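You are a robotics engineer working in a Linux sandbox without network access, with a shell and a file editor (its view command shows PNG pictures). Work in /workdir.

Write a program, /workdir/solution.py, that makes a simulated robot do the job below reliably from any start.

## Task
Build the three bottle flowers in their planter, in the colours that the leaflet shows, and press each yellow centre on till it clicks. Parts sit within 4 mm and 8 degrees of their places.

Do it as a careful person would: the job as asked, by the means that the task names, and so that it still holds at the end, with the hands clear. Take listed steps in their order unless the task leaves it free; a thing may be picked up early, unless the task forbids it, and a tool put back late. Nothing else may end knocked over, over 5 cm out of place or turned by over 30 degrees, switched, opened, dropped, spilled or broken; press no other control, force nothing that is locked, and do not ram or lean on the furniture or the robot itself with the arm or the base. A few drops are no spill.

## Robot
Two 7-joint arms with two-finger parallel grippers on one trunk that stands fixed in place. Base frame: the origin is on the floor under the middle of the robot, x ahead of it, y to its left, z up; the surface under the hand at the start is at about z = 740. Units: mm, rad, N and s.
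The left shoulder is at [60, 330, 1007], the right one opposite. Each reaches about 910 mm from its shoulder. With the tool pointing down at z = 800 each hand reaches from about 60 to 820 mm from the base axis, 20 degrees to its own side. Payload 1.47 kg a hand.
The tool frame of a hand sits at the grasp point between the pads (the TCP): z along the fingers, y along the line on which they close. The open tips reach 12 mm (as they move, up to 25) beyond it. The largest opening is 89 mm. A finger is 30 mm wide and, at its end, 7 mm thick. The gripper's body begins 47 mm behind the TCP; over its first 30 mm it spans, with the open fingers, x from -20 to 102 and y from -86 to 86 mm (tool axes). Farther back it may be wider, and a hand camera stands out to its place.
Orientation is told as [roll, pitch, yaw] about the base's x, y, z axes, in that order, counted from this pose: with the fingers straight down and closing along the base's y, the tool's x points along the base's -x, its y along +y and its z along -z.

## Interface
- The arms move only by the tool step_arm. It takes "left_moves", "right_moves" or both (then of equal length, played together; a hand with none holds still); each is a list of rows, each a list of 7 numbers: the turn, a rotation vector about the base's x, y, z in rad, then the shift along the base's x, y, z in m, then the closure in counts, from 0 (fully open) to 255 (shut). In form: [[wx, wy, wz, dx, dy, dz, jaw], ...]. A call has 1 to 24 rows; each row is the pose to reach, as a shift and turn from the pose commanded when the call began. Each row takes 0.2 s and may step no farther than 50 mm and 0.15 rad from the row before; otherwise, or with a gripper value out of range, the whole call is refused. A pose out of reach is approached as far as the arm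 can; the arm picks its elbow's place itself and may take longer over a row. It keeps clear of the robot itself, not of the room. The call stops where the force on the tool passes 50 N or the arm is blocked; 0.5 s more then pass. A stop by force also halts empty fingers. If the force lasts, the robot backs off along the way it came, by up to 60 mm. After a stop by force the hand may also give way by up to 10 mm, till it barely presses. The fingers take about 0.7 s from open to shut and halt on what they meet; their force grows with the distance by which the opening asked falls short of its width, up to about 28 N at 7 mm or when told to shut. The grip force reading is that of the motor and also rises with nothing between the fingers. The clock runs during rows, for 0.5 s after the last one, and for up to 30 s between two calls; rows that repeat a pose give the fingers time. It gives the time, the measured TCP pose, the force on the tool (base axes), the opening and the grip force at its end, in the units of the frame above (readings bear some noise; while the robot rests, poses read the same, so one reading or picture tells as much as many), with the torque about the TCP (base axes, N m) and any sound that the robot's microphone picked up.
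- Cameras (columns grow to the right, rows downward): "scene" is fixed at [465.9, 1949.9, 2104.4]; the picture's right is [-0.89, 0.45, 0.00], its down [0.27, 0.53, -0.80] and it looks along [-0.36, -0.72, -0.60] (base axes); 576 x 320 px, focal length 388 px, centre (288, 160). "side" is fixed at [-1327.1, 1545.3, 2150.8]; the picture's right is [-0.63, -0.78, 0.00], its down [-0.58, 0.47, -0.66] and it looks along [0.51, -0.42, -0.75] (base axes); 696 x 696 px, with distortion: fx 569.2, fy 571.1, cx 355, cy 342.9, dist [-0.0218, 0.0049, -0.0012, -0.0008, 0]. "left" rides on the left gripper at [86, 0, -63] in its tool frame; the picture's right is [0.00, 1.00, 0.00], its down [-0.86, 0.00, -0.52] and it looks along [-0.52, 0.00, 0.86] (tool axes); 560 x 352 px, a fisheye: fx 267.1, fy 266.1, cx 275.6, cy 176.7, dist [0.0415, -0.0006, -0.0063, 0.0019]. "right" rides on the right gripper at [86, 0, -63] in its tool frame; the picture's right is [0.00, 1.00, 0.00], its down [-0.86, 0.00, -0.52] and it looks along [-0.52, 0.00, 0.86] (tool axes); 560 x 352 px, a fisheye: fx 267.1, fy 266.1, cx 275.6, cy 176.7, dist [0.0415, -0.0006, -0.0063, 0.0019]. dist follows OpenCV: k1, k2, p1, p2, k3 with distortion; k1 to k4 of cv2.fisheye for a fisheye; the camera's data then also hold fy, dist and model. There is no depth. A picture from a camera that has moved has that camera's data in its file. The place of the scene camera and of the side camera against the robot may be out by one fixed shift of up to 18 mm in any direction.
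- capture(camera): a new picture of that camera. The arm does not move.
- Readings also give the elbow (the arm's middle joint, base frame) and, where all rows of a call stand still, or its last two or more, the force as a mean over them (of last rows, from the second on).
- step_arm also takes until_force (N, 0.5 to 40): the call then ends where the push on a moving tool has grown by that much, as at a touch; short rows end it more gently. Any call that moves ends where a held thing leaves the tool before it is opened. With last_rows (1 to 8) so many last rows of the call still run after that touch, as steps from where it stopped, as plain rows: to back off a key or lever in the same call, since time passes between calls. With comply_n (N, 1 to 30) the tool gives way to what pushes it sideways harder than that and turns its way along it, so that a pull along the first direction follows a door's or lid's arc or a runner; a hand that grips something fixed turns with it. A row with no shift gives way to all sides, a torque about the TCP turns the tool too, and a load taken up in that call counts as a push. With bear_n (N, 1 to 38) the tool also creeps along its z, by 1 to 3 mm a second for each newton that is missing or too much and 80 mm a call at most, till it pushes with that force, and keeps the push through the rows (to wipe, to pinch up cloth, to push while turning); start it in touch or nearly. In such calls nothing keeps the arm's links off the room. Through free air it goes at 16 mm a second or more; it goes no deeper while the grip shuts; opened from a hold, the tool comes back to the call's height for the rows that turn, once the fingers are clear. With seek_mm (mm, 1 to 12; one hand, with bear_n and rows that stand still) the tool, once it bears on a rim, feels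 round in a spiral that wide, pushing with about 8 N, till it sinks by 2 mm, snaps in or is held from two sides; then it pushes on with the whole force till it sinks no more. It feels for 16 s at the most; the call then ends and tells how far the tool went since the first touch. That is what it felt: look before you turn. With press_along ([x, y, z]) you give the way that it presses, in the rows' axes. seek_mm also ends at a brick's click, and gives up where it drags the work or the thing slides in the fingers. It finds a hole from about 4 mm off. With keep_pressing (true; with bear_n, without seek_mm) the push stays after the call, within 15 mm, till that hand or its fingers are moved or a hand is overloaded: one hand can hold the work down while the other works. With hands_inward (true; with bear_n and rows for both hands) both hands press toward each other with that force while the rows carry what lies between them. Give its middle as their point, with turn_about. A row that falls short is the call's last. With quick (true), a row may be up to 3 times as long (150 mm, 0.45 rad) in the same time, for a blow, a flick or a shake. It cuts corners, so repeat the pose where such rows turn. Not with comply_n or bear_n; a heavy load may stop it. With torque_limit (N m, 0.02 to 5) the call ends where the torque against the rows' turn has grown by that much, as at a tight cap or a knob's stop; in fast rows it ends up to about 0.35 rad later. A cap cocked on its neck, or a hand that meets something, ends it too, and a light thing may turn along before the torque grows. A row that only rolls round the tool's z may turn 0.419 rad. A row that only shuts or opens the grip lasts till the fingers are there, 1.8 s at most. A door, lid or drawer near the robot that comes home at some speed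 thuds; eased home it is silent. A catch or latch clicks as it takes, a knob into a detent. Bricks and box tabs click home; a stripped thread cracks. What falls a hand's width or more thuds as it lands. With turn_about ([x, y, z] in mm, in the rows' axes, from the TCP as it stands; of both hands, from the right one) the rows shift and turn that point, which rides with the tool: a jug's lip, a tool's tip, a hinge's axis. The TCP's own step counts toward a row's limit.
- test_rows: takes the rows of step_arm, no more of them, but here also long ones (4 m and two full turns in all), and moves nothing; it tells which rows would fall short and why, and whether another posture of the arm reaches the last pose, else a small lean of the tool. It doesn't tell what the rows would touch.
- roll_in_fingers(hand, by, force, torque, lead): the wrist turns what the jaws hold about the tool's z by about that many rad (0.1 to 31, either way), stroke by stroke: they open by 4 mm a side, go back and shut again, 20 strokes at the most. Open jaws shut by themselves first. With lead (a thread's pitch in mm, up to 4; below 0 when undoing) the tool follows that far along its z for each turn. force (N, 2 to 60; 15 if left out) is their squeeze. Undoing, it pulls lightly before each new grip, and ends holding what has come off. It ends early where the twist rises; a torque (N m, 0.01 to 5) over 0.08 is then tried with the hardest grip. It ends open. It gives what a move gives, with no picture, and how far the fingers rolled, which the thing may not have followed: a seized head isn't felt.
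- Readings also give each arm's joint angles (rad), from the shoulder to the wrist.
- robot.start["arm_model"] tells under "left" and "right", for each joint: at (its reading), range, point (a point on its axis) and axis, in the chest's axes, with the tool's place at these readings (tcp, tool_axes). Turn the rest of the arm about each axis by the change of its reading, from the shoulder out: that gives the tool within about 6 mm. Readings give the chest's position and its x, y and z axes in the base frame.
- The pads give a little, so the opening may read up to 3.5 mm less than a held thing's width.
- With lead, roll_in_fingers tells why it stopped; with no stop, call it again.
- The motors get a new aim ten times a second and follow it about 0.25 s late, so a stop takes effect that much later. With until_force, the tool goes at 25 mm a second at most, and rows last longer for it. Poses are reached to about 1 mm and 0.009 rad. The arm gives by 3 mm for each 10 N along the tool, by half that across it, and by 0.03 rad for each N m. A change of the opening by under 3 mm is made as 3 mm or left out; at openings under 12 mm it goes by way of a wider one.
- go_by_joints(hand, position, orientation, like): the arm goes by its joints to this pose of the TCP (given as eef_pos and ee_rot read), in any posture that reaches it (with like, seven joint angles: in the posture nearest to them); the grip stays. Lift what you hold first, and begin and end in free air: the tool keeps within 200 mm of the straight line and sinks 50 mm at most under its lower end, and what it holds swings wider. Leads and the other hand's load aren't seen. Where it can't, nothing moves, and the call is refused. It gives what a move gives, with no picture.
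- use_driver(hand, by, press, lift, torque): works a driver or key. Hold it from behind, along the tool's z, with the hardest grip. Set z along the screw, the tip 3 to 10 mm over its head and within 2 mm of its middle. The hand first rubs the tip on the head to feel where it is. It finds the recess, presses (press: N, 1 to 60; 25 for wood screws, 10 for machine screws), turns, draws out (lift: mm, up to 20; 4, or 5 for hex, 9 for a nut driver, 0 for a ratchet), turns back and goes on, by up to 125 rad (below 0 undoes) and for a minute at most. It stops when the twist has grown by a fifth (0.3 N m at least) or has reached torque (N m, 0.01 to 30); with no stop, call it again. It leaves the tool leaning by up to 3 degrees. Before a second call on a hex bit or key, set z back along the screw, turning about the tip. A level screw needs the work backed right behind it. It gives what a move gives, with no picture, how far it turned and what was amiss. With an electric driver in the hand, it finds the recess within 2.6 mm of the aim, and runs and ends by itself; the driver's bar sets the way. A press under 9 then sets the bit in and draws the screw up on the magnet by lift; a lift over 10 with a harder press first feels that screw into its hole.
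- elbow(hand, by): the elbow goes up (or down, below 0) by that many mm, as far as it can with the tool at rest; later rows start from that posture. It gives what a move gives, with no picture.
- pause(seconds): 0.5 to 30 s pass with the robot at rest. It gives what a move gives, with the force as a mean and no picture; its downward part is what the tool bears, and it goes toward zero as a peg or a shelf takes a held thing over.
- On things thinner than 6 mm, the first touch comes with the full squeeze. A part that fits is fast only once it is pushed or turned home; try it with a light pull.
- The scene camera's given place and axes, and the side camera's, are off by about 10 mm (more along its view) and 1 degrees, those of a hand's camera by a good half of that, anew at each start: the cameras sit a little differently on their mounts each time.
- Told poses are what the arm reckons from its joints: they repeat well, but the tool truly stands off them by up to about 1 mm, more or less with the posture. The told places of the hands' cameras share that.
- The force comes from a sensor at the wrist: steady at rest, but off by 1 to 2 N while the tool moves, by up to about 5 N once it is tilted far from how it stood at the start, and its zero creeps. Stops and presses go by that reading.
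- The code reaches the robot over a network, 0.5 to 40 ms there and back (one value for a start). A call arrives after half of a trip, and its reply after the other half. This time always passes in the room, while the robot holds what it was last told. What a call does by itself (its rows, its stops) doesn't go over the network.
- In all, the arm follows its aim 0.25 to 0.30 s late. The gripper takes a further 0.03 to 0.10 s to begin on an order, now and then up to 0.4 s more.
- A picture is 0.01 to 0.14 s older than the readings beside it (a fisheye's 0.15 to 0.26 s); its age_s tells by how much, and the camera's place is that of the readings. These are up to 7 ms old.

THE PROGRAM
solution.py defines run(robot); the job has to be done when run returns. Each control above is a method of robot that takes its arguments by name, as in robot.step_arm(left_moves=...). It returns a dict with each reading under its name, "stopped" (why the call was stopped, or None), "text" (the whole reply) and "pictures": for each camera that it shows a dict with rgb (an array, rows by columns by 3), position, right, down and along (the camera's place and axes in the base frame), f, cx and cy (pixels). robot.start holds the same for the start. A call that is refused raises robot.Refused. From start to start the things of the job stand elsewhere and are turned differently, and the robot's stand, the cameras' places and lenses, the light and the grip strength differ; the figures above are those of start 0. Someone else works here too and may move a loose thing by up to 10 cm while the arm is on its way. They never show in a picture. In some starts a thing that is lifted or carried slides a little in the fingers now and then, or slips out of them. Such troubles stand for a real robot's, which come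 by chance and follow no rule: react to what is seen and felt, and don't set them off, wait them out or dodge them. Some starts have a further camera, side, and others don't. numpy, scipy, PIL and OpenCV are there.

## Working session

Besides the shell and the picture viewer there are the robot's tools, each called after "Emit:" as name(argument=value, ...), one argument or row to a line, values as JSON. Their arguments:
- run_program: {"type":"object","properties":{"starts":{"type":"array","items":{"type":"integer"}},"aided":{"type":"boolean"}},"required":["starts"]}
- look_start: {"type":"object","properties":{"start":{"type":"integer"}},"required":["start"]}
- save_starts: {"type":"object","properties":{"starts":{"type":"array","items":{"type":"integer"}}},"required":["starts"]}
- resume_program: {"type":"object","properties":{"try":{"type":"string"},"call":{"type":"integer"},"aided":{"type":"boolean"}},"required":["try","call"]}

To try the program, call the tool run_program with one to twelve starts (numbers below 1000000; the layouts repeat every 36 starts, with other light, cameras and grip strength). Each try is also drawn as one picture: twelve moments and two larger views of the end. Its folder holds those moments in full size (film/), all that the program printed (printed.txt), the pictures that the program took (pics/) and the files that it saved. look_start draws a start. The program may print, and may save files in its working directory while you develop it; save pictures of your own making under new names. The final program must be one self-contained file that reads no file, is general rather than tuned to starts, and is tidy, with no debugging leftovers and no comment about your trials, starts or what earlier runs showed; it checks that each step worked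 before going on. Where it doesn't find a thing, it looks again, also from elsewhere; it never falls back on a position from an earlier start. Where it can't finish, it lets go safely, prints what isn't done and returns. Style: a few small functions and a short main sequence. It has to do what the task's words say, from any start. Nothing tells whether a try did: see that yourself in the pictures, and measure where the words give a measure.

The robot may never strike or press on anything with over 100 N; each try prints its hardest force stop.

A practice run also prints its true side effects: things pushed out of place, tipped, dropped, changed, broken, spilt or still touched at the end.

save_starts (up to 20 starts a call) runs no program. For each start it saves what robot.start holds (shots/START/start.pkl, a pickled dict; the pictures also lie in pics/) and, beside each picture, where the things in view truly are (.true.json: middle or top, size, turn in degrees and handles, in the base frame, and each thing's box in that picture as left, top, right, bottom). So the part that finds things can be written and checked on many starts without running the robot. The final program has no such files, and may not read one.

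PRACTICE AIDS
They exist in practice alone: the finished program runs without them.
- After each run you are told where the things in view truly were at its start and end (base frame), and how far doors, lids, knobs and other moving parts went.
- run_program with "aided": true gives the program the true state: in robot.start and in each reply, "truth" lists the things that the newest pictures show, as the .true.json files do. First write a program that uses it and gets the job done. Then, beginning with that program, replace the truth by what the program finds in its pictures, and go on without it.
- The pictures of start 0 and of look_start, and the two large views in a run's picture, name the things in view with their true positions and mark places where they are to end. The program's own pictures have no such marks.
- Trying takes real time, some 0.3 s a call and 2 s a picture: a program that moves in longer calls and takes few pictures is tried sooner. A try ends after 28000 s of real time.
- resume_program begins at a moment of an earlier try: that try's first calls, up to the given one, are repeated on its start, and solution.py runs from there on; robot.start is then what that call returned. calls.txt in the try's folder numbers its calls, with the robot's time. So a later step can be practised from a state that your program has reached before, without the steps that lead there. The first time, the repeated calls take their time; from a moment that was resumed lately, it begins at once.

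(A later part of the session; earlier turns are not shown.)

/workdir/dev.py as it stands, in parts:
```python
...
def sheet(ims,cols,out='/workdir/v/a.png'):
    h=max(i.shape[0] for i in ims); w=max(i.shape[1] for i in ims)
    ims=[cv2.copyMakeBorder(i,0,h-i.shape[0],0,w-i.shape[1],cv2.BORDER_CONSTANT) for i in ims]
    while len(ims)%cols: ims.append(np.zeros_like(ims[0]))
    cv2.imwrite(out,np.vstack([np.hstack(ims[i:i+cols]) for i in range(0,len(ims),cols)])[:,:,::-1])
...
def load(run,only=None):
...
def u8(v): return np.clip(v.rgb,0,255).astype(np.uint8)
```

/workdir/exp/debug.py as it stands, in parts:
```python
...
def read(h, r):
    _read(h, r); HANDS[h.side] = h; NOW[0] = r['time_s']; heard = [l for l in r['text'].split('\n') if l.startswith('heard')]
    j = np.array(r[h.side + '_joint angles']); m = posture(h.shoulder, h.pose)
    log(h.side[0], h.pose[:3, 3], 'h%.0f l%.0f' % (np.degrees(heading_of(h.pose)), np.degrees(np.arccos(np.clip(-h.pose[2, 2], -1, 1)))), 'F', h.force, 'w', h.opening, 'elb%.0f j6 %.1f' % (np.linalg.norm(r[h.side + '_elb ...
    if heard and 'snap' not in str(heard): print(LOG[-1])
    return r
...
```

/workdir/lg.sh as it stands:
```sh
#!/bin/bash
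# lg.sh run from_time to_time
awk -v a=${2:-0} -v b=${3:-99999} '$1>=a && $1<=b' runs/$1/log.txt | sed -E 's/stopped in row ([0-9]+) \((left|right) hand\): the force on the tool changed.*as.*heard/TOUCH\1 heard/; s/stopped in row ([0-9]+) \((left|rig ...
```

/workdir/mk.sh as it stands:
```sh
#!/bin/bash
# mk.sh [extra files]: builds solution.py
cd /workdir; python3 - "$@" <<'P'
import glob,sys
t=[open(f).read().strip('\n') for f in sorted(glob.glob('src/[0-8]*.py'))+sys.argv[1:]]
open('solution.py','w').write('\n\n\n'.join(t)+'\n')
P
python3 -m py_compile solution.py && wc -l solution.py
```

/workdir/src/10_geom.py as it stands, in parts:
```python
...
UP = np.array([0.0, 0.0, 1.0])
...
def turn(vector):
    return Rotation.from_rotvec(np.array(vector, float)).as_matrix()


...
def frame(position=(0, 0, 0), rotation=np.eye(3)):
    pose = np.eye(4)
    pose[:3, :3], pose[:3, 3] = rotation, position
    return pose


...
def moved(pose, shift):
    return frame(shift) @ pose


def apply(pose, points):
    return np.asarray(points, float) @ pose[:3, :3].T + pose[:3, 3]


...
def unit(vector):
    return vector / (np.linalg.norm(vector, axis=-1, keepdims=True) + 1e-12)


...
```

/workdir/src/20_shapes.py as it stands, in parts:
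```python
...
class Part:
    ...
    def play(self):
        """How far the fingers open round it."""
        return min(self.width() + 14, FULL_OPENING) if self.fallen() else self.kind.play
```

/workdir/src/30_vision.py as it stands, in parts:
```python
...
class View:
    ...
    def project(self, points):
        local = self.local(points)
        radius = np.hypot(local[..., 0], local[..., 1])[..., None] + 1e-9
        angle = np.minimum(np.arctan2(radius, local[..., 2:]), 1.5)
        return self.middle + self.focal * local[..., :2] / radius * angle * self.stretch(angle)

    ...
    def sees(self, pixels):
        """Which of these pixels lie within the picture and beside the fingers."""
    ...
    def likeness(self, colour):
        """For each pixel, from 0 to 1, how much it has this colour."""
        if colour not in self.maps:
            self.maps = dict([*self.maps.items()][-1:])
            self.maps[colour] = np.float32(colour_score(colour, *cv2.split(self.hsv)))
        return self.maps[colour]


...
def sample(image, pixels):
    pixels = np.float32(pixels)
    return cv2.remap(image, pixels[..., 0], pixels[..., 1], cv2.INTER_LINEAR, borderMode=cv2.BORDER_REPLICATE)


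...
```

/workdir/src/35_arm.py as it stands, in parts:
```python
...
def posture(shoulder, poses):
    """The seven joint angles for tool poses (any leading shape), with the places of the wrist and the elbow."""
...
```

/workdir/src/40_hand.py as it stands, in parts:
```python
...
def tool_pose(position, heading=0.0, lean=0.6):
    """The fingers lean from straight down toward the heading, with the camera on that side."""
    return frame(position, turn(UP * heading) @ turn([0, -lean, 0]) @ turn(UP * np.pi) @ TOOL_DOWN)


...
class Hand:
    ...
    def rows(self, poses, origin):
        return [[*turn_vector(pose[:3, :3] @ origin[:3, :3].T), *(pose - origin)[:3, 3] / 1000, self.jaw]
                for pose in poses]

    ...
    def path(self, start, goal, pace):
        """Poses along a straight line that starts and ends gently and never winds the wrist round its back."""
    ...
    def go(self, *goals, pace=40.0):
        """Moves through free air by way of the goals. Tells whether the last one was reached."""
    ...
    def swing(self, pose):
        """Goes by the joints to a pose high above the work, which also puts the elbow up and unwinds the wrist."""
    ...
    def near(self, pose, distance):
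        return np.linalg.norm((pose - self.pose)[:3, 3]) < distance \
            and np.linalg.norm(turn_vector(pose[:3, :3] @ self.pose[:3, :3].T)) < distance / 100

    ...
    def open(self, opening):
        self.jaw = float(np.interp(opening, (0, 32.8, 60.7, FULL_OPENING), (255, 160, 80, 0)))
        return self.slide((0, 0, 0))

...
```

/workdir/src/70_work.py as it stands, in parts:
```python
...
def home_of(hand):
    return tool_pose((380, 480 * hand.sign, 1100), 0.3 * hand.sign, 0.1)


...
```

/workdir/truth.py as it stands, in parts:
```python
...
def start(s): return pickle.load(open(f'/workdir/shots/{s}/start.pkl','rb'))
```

```bash
cd /workdir; awk '$1>=150 && $1<=186' runs/015_start102/log.txt | sed -E 's/(\. )+//; s/ +/ /g' | cut -c1-150; echo; awk '$1>=368 && $1<=392 || $1>=428 && $1<=446' runs/015_start103/log.txt | sed -E 's/(\. )+//; s/ +/ /g' | cut -c1-150; for r in runs/01[345]_*; do [ -f $r/log.txt ] && echo $r $(grep -o "elb[0-9]*" $r/log.txt | cut -c4- | sort -n | awk '{a[NR]=$1} END{print a[int(NR*.5)],a[int(NR*.9)],a[int(NR*.97)],a[NR]}'); done; head -30 runs/015_start102/calls.txt | cut -c1-200
```

```text
 151 r [ 324.7 -431.3 826.2] h56 l34 F [0.6 0.2 0.2] w 22.1 elb38 j6 0.8 
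 151 look_for green stem
 154 r [ 420.4 -429.9 870.6] h56 l6 F [0.5 0. 0.3] w 22.1 elb2 j6 0.8 
 154 pic 23
 160 r [ 356.4 -469.8 856.7] h-36 l6 F [0.3 0.1 0. ] w 22.1 elb31 j6 0.6 
 160 pic 24
 165 r [ 314.3 -447.3 980.4] h56 l48 F [0.4 0.1 0.2] w 22.1 elb207 j6 1.2 stopped in row 22 (right hand): the arm was blocked; the commanded pose is n
 166 r [ 314.3 -447.4 980.4] h56 l48 F [ 0.5 -0.1 0.2] w 22.1 elb207 j6 1.2 
 168 r [ 313.5 -447.9 1051.4] h56 l48 F [ 0.7 -0.1 0.2] w 22.1 elb216 j6 1.3 stopped in row 6 (right hand): the force on the tool passed its limit at 
 169 r [ 313.5 -447.7 1051.1] h56 l48 F [0.5 0.2 0.3] w 22.1 elb216 j6 1.3 
 170 r [ 308.6 -449.5 1059.3] h55 l48 F [0.3 0. 0.1] w 22.1 elb207 j6 1.4 stopped (right hand): the arm was blocked; the commanded pose is now the mea
 171 r [ 308.8 -449.9 1059.6] h55 l48 F [0.6 0.2 0.2] w 22.1 elb55 j6 1.6 
 172 r [ 310.9 -448.8 1059.2] h56 l48 F [0.4 0.2 0.1] w 22.1 elb55 j6 1.6 stopped in row 3 (right hand): the arm was blocked; the commanded pose is no
 174 r [ 310.9 -448.8 1059.3] h56 l48 F [0.3 0.2 0.2] w 22.1 elb55 j6 1.6 
 176 r [ 310.9 -448.8 1199.6] h56 l48 F [ 0.3 -0.1 0.1] w 22.1 elb62 j6 1.9 
 177 r [ 313.3 -448.1 1200.6] h56 l49 F [ 0.7 -0.1 -0.2] w 22.1 elb11 j6 2.0 
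 180 r [ 315.9 -436.2 1113.3] h56 l49 F [ 0.7 -0.1 0.1] w 22.1 elb3 j6 1.8 stopped in row 7 (right hand): the arm was blocked; the commanded pose is n
 181 r [ 315.8 -436.2 1113.3] h56 l49 F [ 0.5 -0.1 0.1] w 22.1 elb4 j6 1.8 
 182 r [ 315.6 -436.3 1200.5] h56 l49 F [ 0.4 -0.1 0. ] w 22.1 elb10 j6 2.0 
 183 r [ 313.8 -448.2 1200.3] h56 l49 F [0.4 0. 0.2] w 22.1 elb13 j6 2.0 
 183 SETBACK the arm did not get there
 183 SETBACK the arm did not get there
 183 fetch green stem 0

 368 l [ 379.9 479.8 1100.3] h17 l6 F [ 0.2 -0.7 -0.8] w 0.0 elb119 j6 1.4 
 370 l [ 379.9 479.4 1100. ] h17 l6 F [ 0.4 -0.5 -0.7] w 0.0 elb119 j6 1.4 
 370 look_for green sleeve
 372 r [ 380.4 -480.6 1100.1] h-17 l6 F [-0.6 0.1 0.2] w 0.0 elb62 j6 1.4 
 376 r [ 568.6 -164.6 989. ] h-27 l6 F [-0.3 0.1 0.6] w 0.0 elb67 j6 1.2 
 376 pic 37
 380 r [442.9 -97. 965.9] h65 l6 F [ 0. -0.2 0.4] w 0.0 elb126 j6 1.1 
 380 pic 38
 383 r [442.9 -96.7 966.1] h65 l6 F [-0.1 0.2 0.3] w 0.0 elb43 j6 1.0 
 385 r [ 428.9 -231.5 966.8] h80 l34 F [0.7 0.8 0.5] w 0.0 elb218 j6 0.8 stopped in row 7 (right hand): the arm was blocked; the commanded pose is now
 386 r [ 428.8 -231.4 966.7] h80 l34 F [0.7 0.8 0.4] w 0.0 elb219 j6 0.8 
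 389 r [ 429.1 -231.3 1200.4] h80 l34 F [0.9 0.3 0.8] w 0.0 elb198 j6 1.4 
 440 r [ 403.9 -282 1102. ] h-23 l34 F [-0.8 1.6 -0.7] w 0.0 elb223 j6 1.6 stopped in row 12 (right hand): the arm was blocked (forearm on something o
 441 r [ 403.7 -282.5 1102] h-23 l34 F [-0.8 -0.1 -0.6] w 0.0 elb222 j6 1.6 
 443 r [ 403.4 -282.6 1200.3] h-23 l34 F [-1 -0.3 -0.9] w 0.0 elb196 j6 1.7 
runs/013_start37 31 98 141 234
runs/013_start38 69 206 255 334
runs/013_start41 70 150 204 301
runs/013_start43 29 81 102 224
runs/013_start44 17 81 108 166
runs/013_start46 9 142 180 273
runs/014_start40 15 84 118 156
runs/014_start42 124 166 186 207
runs/014_start45 17 38 42 140
runs/014_start48 9 13 171 195
runs/014_start49 21 106 123 219
runs/014_start51 40 166 231 246
runs/014_start52 18 67 145 179
runs/014_start53 37 123 144 172
runs/014_start55 25 87 155 299
runs/015_start101 5 61 147 416
runs/015_start102 15 90 164 216
runs/015_start103 29 112 153 256
runs/015_start104 48 66 98 290
1 1.4 s step_arm
2 4.8 s go_by_joints
3 6.6 s step_arm
4 10.2 s go_by_joints
5 11.4 s step_arm
6 13.4 s step_arm
7 13.4 s capture
8 15.6 s step_arm
9 15.6 s capture
10 18.6 s step_arm
11 18.6 s capture
12 20.5 s step_arm
13 20.6 s capture
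14 23.1 s step_arm
15 23.1 s capture
16 25.7 s step_arm
17 25.7 s capture
18 28.3 s step_arm
19 28.3 s capture
20 32.5 s step_arm
21 33.6 s step_arm
22 35.6 s step_arm
23 35.6 s capture
24 37.8 s step_arm
25 37.8 s capture
26 40.8 s step_arm
27 40.8 s capture
28 42.8 s step_arm
29 42.8 s capture
30 45.4 s step_arm
```

```bash
cd /workdir; python3 - <<'P'
from dev import *
sh=np.array([60,-330,1007.])
for p,h,l,stand in (((676,-516,951),46.5,49,50),((676,-515,1195),46.5,49,50),((315.8,-436.2,1113),56,49,100)):
    T=tool_pose(p,np.radians(h),np.radians(l)); a,w,e=posture(sh,T); fl=T[:3,3]-247*T[:3,2]
    print(a,'flange',fl,'wrist',w,'elbow',e, 'rel',fl[1]-stand,w[1]-stand)
import pickle
S=pickle.load(open('shots/0/start.pkl','rb')); m=S['arm_model']['right']
print(m if not isinstance(m,dict) else {k:v for k,v in m.items()})
print(S['text'][:300])
P
```

```text
[-0.53  0.48  0.    1.63  1.    1.06 -1.88] flange [ 547.68 -651.22 1113.05] wrist [ 505.09 -590.69 1130.32] elbow [ 217.76 -422.4  1241.95] rel -701.2194058016071 -640.6946388738571
[-0.57  0.43  0.    1.08  0.84  1.47 -1.4 ] flange [ 547.68 -650.22 1357.05] wrist [ 487.45 -604.82 1347.72] elbow [ 203.46 -422.24 1251.  ] rel -700.2194058016071 -654.8202352668976
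[-1.09 -0.59  0.    2.33  0.76  1.82 -2.03] flange [ 211.56 -590.74 1275.05] wrist [ 167.55 -533.91 1299.72] elbow [   3.98 -223.79 1279.41] rel -690.7436017978646 -633.9089822776933
{'at': [1.28229, -0.2227, -1.01369, 2.04535, -0.20124, 1.22208, -2.7927], 'range': [[-3.05433, 3.05433], [-2.02458, 2.05949], [-3.05433, 3.05433], [-0.05236, 3.15905], [-3.05433, 3.05433], [-1.65806, 3.10669], [-3.05433, 3.05433]], 'point': [[60.0, -330.0, 0.0], [60.0, -330.0, 0.0], [41.6, -392.1, 285.8], [92.0, -378.8, 291.9], [424.1, -274.2, 246.2], [424.1, -274.2, 246.2], [495.5, -248.2, 149.3]], 'axis': [[0.0, 0.0, 1.0], [-0.9587, 0.2845, 0.0], [-0.0629, -0.2118, 0.9753], [-0.2714, 0.944, 0.1875], [0.883, 0.3218, -0.3417], [-0.3425, 0.9395, -0.0003], [0.0002, -0.0003, -1.0]], 'slides': [False, False, False, False, False, False, False], 'tcp': [495.6, -248.3, -0.5], 'tool_axes': [[-1.0, -0.0006, -0.0002], [-0.0006, 1.0, -0.0003], [0.0002, -0.0003, -1.0]]}
time_s: 0.0
left_eef_pos: [441.6, 140.3, 1038.4]
left_ee_rot: [0.0, -0.002, 0.003]
left_contact_force: [0.0, 0.0, 0.0]
left_torque: [0.0, 0.0, 0.0]
left_width: 88.9
left_gripper_force: 0.0
left_joint angles: [0.717, -0.185, -0.234, 2.028, -0.044, 1.292, -2.639]
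left_elbow: [65.0, 342.0, 1303.8]
righ
```

```bash
cd /workdir; python3 - <<'P'
from dev import *
import glob
ims=[]
for n in (29,30,8,12):
    V=load(f'0*_start{n}','survey') if 0 else load(f'0*_start{n}')
    V=[v for v in V if v.side=='right'][:7]
    G=np.stack(np.meshgrid(np.arange(1150,150,-2.5),np.arange(-300,-1100,-2.5),indexing='ij'),-1)
    for v in V[:2]:
        px=v.project(np.insert(G,2,740,axis=2)); im=sample(u8(v),px)*v.sees(px)[...,None].astype(np.uint8)
        for y in range(-600,-1100,-100): im[:,int((-300-y)/2.5)][::6]=(255,0,0)
        ims.append(im)
sheet(ims,4)
P
```

```text
Traceback (most recent call last):
  File "<stdin>", line 5, in <module>
  File "/workdir/dev.py", line 61, in load
    S=pickle.load(open(glob.glob(f'/workdir/runs/{run}/shots.pkl')[-1],'rb')); out=[]
                       ~~~~~~~~~~~~~~~~~~~~~~~~~~~~~~~~~~~~~~~~~~~^^^^
IndexError: list index out of range
```

```bash
cd /workdir
cat > exp/e9.py <<'E'
import pickle
def run(robot):
    h = Hand(robot, "right"); rec = []
    h.go(moved(h.pose, UP * (1100 - h.pose[2, 3]))); h.swing(home_of(h))
    def note(tag):
        e = np.array(h.reply['right_elbow']); m = posture(h.shoulder, h.pose)[2]
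        rec.append((tag, h.pose.copy(), np.array(h.reply['right_joint angles']), e)); return np.round(e - m), h.reply['time_s']
    R = np.radians
    goals = [((356, -470, 1050), -36, 6), ((314, -447, 1050), 56, 48), ((443, -97, 1050), 65, 6), ((429, -300, 1050), 80, 34), ((404, -282, 1100), -23, 34), ((600, 0, 1050), 60, 40), ((380, -480, 1100), -17, 6)]
    for mode in (0, 1):
        h.swing(home_of(h))
        for p, hd, l in goals:
            poses = h.path(h.pose, tool_pose(p, R(hd), R(l)), 40); origin = h.pose; out = []; note('start')
            for k in range(0, len(poses), 3):
                b = poses[k:k + 3]; h.play(h.rows(b, origin)); origin = b[-1]; d, t = note('row'); out.append(int(np.linalg.norm(d)))
                if mode and np.linalg.norm(d) > 60:
                    try: h.read(robot.elbow(hand='right', by=float(-d[2] + 15))); d, t2 = note('elbow'); out.append('e%d %.1fs' % (np.linalg.norm(d), t2 - t))
                    except robot.Refused as e: out.append(str(e)[:80])
            print(mode, p, out, d, h.near(poses[-1], 3))
            if not mode: h.swing(poses[-1])
    print(h.reply['text'][:200])
    pickle.dump(rec, open('rec.pkl', 'wb'))
E
./mk.sh exp/e9.py; ls runs | tail -50 | tr '\n' ' '
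```

```text
1598 solution.py
004_start0 005_start0 006_start0 007_start0 008_start0 009_start0 009_start1 009_start2 010_start10 010_start11 010_start12 010_start13 010_start14 010_start3 010_start4 010_start5 010_start6 010_start7 010_start8 010_start9 011_start0 011_start3 012_start0 013_start37 013_start38 013_start41 013_start43 013_start44 013_start46 014_start40 014_start42 014_start45 014_start47 014_start48 014_start49 014_start50 014_start51 014_start52 014_start53 014_start54 014_start55 015_start101 015_start102 015_start103 015_start104 
```

Emit:
run_program(
  starts=[8],
)

```text
start 8: the program ran to its end; ended at 101 s after 79 calls; force stops 1, the hardest at 50 N; side effects: none; picture: runs/016_start8/film.png
truly, at the start (base frame, mm): plaster planter middle [489.0, -102.0, 780.0], turned -85.0 degrees; flower stem middle [405.0, -495.0, 826.0], turned -90.0 degrees; leaf sleeve middle [398.0, -413.0, 787.0], turned -90.0 degrees; large petal ring middle [691.0, 221.0, 749.0], turned -43.0 degrees; small petal ring middle [508.0, 347.0, 749.0], turned 24.0 degrees; flower stem middle [490.0, -495.0, 826.0], turned -90.0 degrees; leaf sleeve middle [490.0, -413.0, 787.0], turned -90.0 degrees; large petal ring middle [313.0, 256.0, 750.0], turned 31.0 degrees; small petal ring middle [597.0, -87.0, 749.0], turned -2.0 degrees; flower stem middle [575.0, -495.0, 826.0], turned -90.0 degrees; leaf sleeve middle [582.0, -413.0, 787.0], turned -90.0 degrees; large petal ring middle [483.0, 256.0, 758.0], turned -92.0 degrees; small petal ring middle [478.0, 126.0, 758.0], turned -92.0 degrees; flower centre middle [346.0, -110.0, 747.0], turned -48.0 degrees; flower centre middle [398.0, -604.0, 747.0], turned -88.0 degrees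; flower centre middle [784.0, -401.0, 747.0], turned 110.0 degrees
truly, at the end (base frame, mm): plaster planter middle [489.0, -102.0, 780.0], turned -85.0 degrees; flower stem middle [405.0, -495.0, 826.0], turned -90.0 degrees; leaf sleeve middle [398.0, -413.0, 787.0], turned -90.0 degrees; large petal ring middle [691.0, 221.0, 749.0], turned -43.0 degrees; small petal ring middle [508.0, 347.0, 749.0], turned 24.0 degrees; flower stem middle [490.0, -495.0, 826.0], turned -90.0 degrees; leaf sleeve middle [490.0, -413.0, 787.0], turned -90.0 degrees; large petal ring middle [313.0, 256.0, 750.0], turned 31.0 degrees; small petal ring middle [597.0, -87.0, 749.0], turned -2.0 degrees; flower stem middle [575.0, -495.0, 826.0], turned -90.0 degrees; leaf sleeve middle [582.0, -413.0, 787.0], turned -90.0 degrees; large petal ring middle [483.0, 256.0, 758.0], turned -92.0 degrees; small petal ring middle [478.0, 126.0, 758.0], turned -92.0 degrees; flower centre middle [346.0, -110.0, 747.0], turned -48.0 degrees; flower centre middle [398.0, -604.0, 747.0], turned -88.0 degrees; flower centre middle [784.0, -401.0, 747.0], turned 110.0 degrees
0 (356, -470, 1050) [8, 11] [ 5. 10. -0.] True
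0 (314, -447, 1050) [23, 82, 171, 255, 292] [-183. -194. -121.] True
0 (443, -97, 1050) [60, 168, 204, 193] [-47. 177. -63.] False
0 (429, -300, 1050) [161, 82] [29. 77. -9.] False
0 (404, -282, 1100) [14, 56, 131, 220, 289] [  3. 272. -99.] True
0 (600, 0, 1050) [10, 28, 31, 1, 11] [-2. 11. -0.] False
0 (380, -480, 1100) [35, 62, 79, 100, 106] [ -30. -101.  -14.] True
1 (356, -470, 1050) [8, 12] [ 5. 11.  0.] True
1 (314, -447, 1050) [8, 66, 'e16 1.0s', 98, 'e87 0.9s', 159, 'e79 1.2s', 98, 'e74 1.0s'] [-63. -39.  -8.] True
1 (443, -97, 1050) [13, 88, 'e29 1.2s', 59, 36] [-17.  32.  -3.] True
1 (429, -300, 1050) [40, 0, 8] [-2. -8.  0.] True
1 (404, -282, 1100) [2, 46, 115, 'e35 1.2s', 120, 'e26 1.2s', 95, 'e10 1.2s'] [-3. 10.  0.] True
1 (600, 0, 1050) [6, 25, 28, 14, 22] [-8. 21. -2.] False
1 (380, -480, 1100) [24, 59, 83, 'e83 0.9s', 107, 'e86 0.9s', 99, 'e7 1.4s'] [-3. -7. -1.] False
time_s: 100.7
left_eef_pos: [516.3, 47.2, 1051.9]
left_ee_rot: [-0.023, 0.01, 0.07]
left_contact_force: [0.4, 0.0, 0.0]
left_torque: [-0.01, 0.05, -0.01]
left_width: 88.8
left_gripper_force: 0.0
left_
```

```bash
cd /workdir; python3 - <<'P'
from dev import *
rec=pickle.load(open('runs/016_start8/rec.pkl','rb')); m=pickle.load(open('shots/8/start.pkl','rb'))['arm_model']['right']
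def fk(q):
    T=np.eye(4); P=[];A=[]
    for at,p,a,x in zip(m['at'],m['point'],m['axis'],q):
        p=np.array(p,float);a=unit(np.array(a,float)); P.append(apply(T,p)); A.append(T[:3,:3]@a)
        T=T@frame(p,turn(a*(x-at)))@frame(-p)
    tcp=apply(T,m['tcp']); J=np.array([np.r_[np.cross(a,tcp-p)/1000,a] for p,a in zip(P,A)]).T
    return tcp+(0,0,1007),J
sh=np.array([60,-330,1007.])
for a,b in zip(rec,rec[1:]):
    if b[0]=='start': print(); continue
    dq=b[2]-a[2]; t,J=fk((a[2]+b[2])/2); n=np.linalg.svd(J)[2][-1]; n*=np.sign(n[2])
    print(b[0],b[2],'null %.3f of %.3f'%(dq@n,np.linalg.norm(dq)), b[3]-posture(sh,b[1])[2])
P
```

```text
row [-0.48 -0.59  0.04  2.34  0.01  1.29  0.12] null -0.005 of 0.362 [ 3.49  7.82 -0.31]
row [-0.49 -0.61  0.05  2.38  0.02  1.27  0.17] null -0.001 of 0.063 [ 4.75 10.4  -0.23]

row [-0.35 -0.76 -0.08  2.5  -0.04  1.16 -0.06] null -0.001 of 0.362 [ -9.88 -20.57  -1.23]
row [-0.24 -0.93 -0.24  2.63 -0.04  1.07 -0.41] null -0.003 of 0.461 [-38.87 -71.68  -8.41]
row [-0.11 -1.06 -0.47  2.68 -0.03  1.06 -0.78] null 0.001 of 0.468 [ -93.05 -138.6   -36.48]
row [ 0.04 -1.12 -0.71  2.63 -0.01  1.15 -1.12] null 0.002 of 0.467 [-155.56 -183.72  -83.59]
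row [ 0.22 -1.13 -0.91  2.53  0.01  1.29 -1.36] null 0.006 of 0.398 [-182.84 -193.51 -120.9 ]

row [-0.92 -0.79  0.2   2.54  0.78  1.57 -1.89] null -0.001 of 0.450 [40.39 45.08 -3.19]
row [-0.84 -0.87  0.54  2.45  0.84  1.49 -1.6 ] null 0.005 of 0.478 [ 41.37 160.39 -32.39]
row [-0.91 -0.78  0.92  2.17  0.8   1.47 -1.31] null 0.007 of 0.571 [-25.92 192.51 -60.57]
row [-1.02 -0.72  1.12  1.98  0.75  1.48 -1.18] null -0.008 of 0.332 [-47.18 176.75 -62.65]

row [-0.9  -0.67  0.8   2.23  0.82  1.44 -1.6 ] null -0.009 of 0.602 [  3.96 157.1  -37.07]
row [-0.94 -0.48  0.55  2.25  0.79  1.53 -1.99] null -0.016 of 0.517 [28.93 76.82 -9.48]

row [-0.33 -0.57  0.07  2.42  0.66  1.22 -1.55] null -0.010 of 0.396 [ 4.12 13.77 -0.27]
row [-0.4  -0.78  0.2   2.55  0.7   1.07 -1.18] null -0.019 of 0.499 [12.04 55.43 -2.6 ]
row [-0.51 -0.96  0.39  2.6   0.71  1.   -0.76] null 0.008 of 0.515 [ 18.14 129.49 -18.71]
row [-0.65 -1.12  0.56  2.58  0.69  1.04 -0.33] null 0.003 of 0.509 [ 14.84 212.86 -55.72]
row [-0.77 -1.23  0.68  2.51  0.63  1.13  0.02] null -0.021 of 0.424 [  2.93 272.36 -98.56]

row [ 0.45 -0.69 -0.04  2.5  -0.43  0.82  0.72] null 0.010 of 0.343 [ 4.5  -9.53  0.42]
row [ 0.62 -0.47 -0.19  2.43 -0.35  0.57  0.4 ] null 0.015 of 0.529 [ 12.97 -24.55  -1.05]
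row [ 0.94 -0.24 -0.48  2.26  0.04  0.43 -0.23] null 0.027 of 0.909 [ 15.36 -28.37  -1.62]
row [ 1.08  0.01 -0.64  2.04  0.68  0.56 -1.02] null 0.034 of 1.101 [ 0.33  1.3  -0.04]
row [ 1.06  0.07 -0.64  1.97  0.76  0.62 -1.11] null 0.005 of 0.161 [-2.45 10.58 -0.13]

row [ 0.95 -0.22 -0.56  2.2   0.17  0.58 -0.5 ] null 0.004 of 0.930 [ 13.21 -32.86  -1.68]
row [ 0.71 -0.46 -0.44  2.3  -0.15  0.81 -0.1 ] null -0.042 of 0.674 [ 16.75 -59.99  -5.44]
row [ 0.51 -0.59 -0.39  2.3  -0.24  1.09  0.07] null 0.023 of 0.421 [  6.95 -78.9   -8.45]
row [ 0.36 -0.63 -0.46  2.21 -0.29  1.34  0.16] null -0.012 of 0.327 [-14.77 -98.77 -12.91]
row [ 0.28 -0.6  -0.51  2.14 -0.3   1.44  0.16] null 0.016 of 0.157 [ -30.07 -100.94  -14.39]

row [-0.49 -0.59  0.04  2.34  0.01  1.29  0.12] null -0.005 of 0.360 [ 3.36  8.5  -0.42]
row [-0.5  -0.61  0.06  2.38  0.02  1.27  0.17] null -0.001 of 0.071 [ 5.23 11.04  0.19]

row [-0.42 -0.76 -0.03  2.51  0.    1.15 -0.11] null -0.003 of 0.382 [-3.78 -7.07  0.22]
row [-0.3  -0.92 -0.2   2.63  0.01  1.06 -0.46] null -0.005 of 0.468 [-32.17 -58.12  -5.16]
elbow [-0.51 -0.9  -0.05  2.62  0.19  1.08 -0.62] null 0.351 of 0.351 [ -8.51 -13.76  -0.58]
row [-0.39 -0.96 -0.28  2.67  0.24  1.08 -1.02] null 0.021 of 0.490 [-62.23 -75.4  -13.1 ]
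elbow [-0.43 -0.95 -0.25  2.67  0.28  1.09 -1.05] null 0.073 of 0.073 [-56.6  -66.09 -10.47]
row [-0.28 -0.91 -0.51  2.62  0.31  1.21 -1.43] null 0.017 of 0.500 [-115.37 -105.47  -34.06]
elbow [-0.62 -0.8  -0.27  2.59  0.53  1.32 -1.64] null 0.533 of 0.533 [-62.94 -47.15  -9.07]
row [-0.48 -0.64 -0.47  2.48  0.54  1.49 -1.92] null -0.016 of 0.456 [-81.72 -53.1  -14.35]
elbow [-0.61 -0.6  -0.37  2.48  0.59  1.53 -1.98] null 0.192 of 0.192 [-62.96 -38.86  -8.49]

row [-0.56 -0.77 -0.05  2.57  0.63  1.41 -1.73] null 0.009 of 0.469 [ -8.4  -10.75  -0.06]
row [-0.47 -0.76  0.32  2.48  0.66  1.31 -1.43] null 0.004 of 0.507 [13.14 87.49 -8.1 ]
elbow [-0.17 -0.71  0.11  2.5   0.5   1.2  -1.29] null -0.435 of 0.435 [ 1.76 28.9  -0.7 ]
row [-0.14 -0.43  0.44  2.22  0.36  1.19 -0.95] null -0.018 of 0.630 [-17.91  55.99  -5.17]
row [-0.14 -0.22  0.6   2.01  0.2   1.23 -0.74] null -0.007 of 0.435 [-17.12  32.05  -2.6 ]

row [-0.13 -0.42  0.31  2.24  0.43  1.18 -1.22] null -0.020 of 0.680 [-7.07 40.47 -2.56]
row [-0.19 -0.42 -0.    2.29  0.57  1.31 -1.74] null 0.017 of 0.638 [-0.04 -0.39 -0.26]
row [-0.2  -0.39 -0.06  2.28  0.58  1.35 -1.81] null -0.004 of 0.104 [-2.07 -7.79  0.1 ]

row [-0.25 -0.57  0.01  2.42  0.62  1.2  -1.52] null -0.012 of 0.407 [ 0.62  1.77 -0.24]
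row [-0.35 -0.77  0.17  2.55  0.67  1.05 -1.15] null 0.018 of 0.502 [10.1  45.38 -1.58]
row [-0.45 -0.94  0.35  2.61  0.67  0.98 -0.72] null -0.020 of 0.518 [ 14.54 114.46 -14.08]
elbow [-0.11 -0.89  0.12  2.63  0.35  0.84 -0.48] null -0.592 of 0.592 [ 1.41 35.29 -0.06]
row [-0.29 -0.97  0.36  2.62  0.32  0.88 -0.04] null -0.008 of 0.542 [ -6.58 119.12 -16.34]
elbow [ 0.09 -0.91  0.08  2.62 -0.09  0.85  0.28] null -0.702 of 0.702 [-4.27 26.28 -0.34]
row [-0.07 -0.88  0.29  2.54 -0.11  0.95  0.62] null 0.006 of 0.449 [-24.07  92.49 -11.38]
elbow [ 0.32 -0.83  0.03  2.52 -0.43  1.03  0.9 ] null -0.642 of 0.642 [-3.25  9.79  0.32]

row [ 0.43 -0.69 -0.03  2.51 -0.42  0.81  0.71] null 0.014 of 0.344 [ 3.18 -5.79  0.74]
row [ 0.61 -0.47 -0.18  2.42 -0.34  0.56  0.38] null 0.012 of 0.534 [ 12.12 -23.02  -0.28]
row [ 0.92 -0.23 -0.44  2.26  0.02  0.43 -0.2 ] null 0.015 of 0.858 [ 13.66 -25.17  -1.57]
row [ 1.04  0.1  -0.61  1.94  0.78  0.61 -1.09] null -0.061 of 1.286 [-4.66 14.34 -1.3 ]
row [ 0.99  0.16 -0.59  1.88  0.85  0.69 -1.2 ] null 0.012 of 0.180 [-7.97 20.71 -2.04]

row [ 1.11 -0.13 -0.68  2.11  0.23  0.59 -0.55] null -0.125 of 0.998 [  9.98 -21.51  -0.9 ]
row [ 0.85 -0.39 -0.51  2.25 -0.16  0.79 -0.09] null 0.011 of 0.758 [ 19.42 -55.96  -5.86]
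row [ 0.68 -0.56 -0.45  2.27 -0.29  1.07  0.13] null -0.022 of 0.456 [ 16.96 -80.91  -9.66]
elbow [ 0.68 -0.56 -0.45  2.27 -0.29  1.07  0.13] null 0.000 of 0.004 [ 17.25 -80.74  -8.93]
row [ 0.52 -0.64 -0.48  2.23 -0.34  1.32  0.24] null -0.011 of 0.332 [  -0.66 -106.34  -14.76]
elbow [ 0.41 -0.61 -0.4   2.23 -0.27  1.3   0.18] null 0.166 of 0.166 [ -2.85 -86.05  -9.6 ]
row [ 0.28 -0.59 -0.49  2.13 -0.29  1.47  0.2 ] null 0.019 of 0.248 [-26.   -95.17 -12.72]
elbow [-0.35 -0.5  -0.04  2.14 -0.03  1.42 -0.06] null 0.858 of 0.858 [-2.85 -6.91 -0.69]
```

```bash
cd /workdir; ./lg.sh 015_start101 522 680 | grep -v "^ *[0-9]* [lr] " | head -70; cat show.py
```

```text
 522 pic 47
 522 settle ['red'] [654.4 332.1 749.4] ax[0. 0.2] yaw 8 d [-0.8 1.2 4.3] share 0.86
 522 fetch white small ring 1
 528 inspect white small ring
 531 pic 48
 533 pic 49
 533 settle ['white'] [428. 300.8 741.5] ax[0.2 -0.3] yaw -19 d [-0.5 -0.3 -0.1] share 0.96
 533 fit ['white'] [428. 300.8 741.5] ax[0.2 -0.3] yaw -19 d [0. 0. 0.] share 0.97
 533 grip white small ring
 542 pic 50
 542 settle ['white'] [-10.7 0.2 34.] ax[0.3 -0. -0.9] yaw 89 d [1. -0.1 -0.9] share 0.82
 542 fit ['white'] [-11.7 0.3 34.9] ax[0.3 -0. -1.] yaw 89 d [0. 0. 0.] share 0.24
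 552 DROP white small ring [490.3 256.9 884.2] ax[-0.6 -0.7 -0.4] yaw 145
 555 search white small ring
 555 look_for white small ring
 561 pic 51
 565 pic 52
 569 pic 53
 569 settle ['white'] [361.3 195.8 736.] ax[5.3 -24.4] yaw -2 d [9.3 13. -9.] share 0.12
 569 settle ['white'] [325.4 338.4 771.] ax[-1. 0.2 0.1] yaw -63 d [23.1 -13.4 26.] share 0.14
 569 settle ['white'] [389.2 365.5 746.9] ax[-0.8 0.4 0.3] yaw -115 d [23.1 -4.5 1.9] share 0.21
 569 look_for white small ring
 601 pic 54
 605 pic 55
 610 pic 56
 610 settle ['white'] [292.8 293.3 780.5] ax[-0.8 0.4 -0.5] yaw -82 d [-0.5 -4.2 35.5] share 0.05
 610 settle ['white'] [337.6 266.3 779.7] ax[0.2 -0.8 -0.6] yaw 50 d [12.5 -2. 34.7] share 0.08
 610 settle ['white'] [272. -61.9 752.2] ax[23.8 -4.1] yaw 48 d [-13.9 12.7 7.2] share 0.08
 610 look_for white small ring
 636 pic 57
 640 pic 58
 644 pic 59
 644 settle ['white'] [314.5 324.1 779.1] ax[0.9 -0.5 0.1] yaw 63 d [-18.6 6.6 34.1] share 0.12
 644 settle ['white'] [296.1 254.2 781.9] ax[0.8 -0.4 -0.5] yaw 97 d [-15. 9.1 36.9] share 0.23
 644 settle ['white'] [387.5 303.2 742.2] ax[-23.2 -11.4] yaw -2 d [5.9 -3.4 -2.8] share 0.26
 644 look_for white small ring
 674 pic 60
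 679 pic 61
# show.py run idx... : sheet of pictures
import sys,pickle,cv2,numpy as np
S=pickle.load(open(f'runs/{sys.argv[1]}/shots.pkl','rb'))
ims=[]
for i in map(int,sys.argv[2:]):
    im=np.ascontiguousarray(S[i]['pic']['rgb'][...,::-1]).copy(); cv2.putText(im,str(i)+' '+S[i]['name'][-30:],(5,18),0,.5,(0,255,255),1); ims.append(im)
n=2 if len(ims)<=4 else 3
while len(ims)%n: ims.append(ims[0]*0)
cv2.imwrite('v/a.png',np.vstack([np.hstack(ims[k:k+n]) for k in range(0,len(ims),n)]))
```

```bash
cd /workdir; python3 - <<'P'
from dev import *
V=load('015_start101'); ims=[]
for i in (51,52,53,54,55,56):
    v=V[i]; a=u8(v).copy(); w=np.repeat(np.uint8(v.likeness('white')*255)[...,None],3,2); p=tuple(np.int32(v.project(np.array([484,121,749.]))))
    for im in (a,w): cv2.circle(im,p,30,(255,0,0),1)
    ims.append(np.vstack([a,w]))
sheet(ims,3)
P
```

```text
(no output)
```

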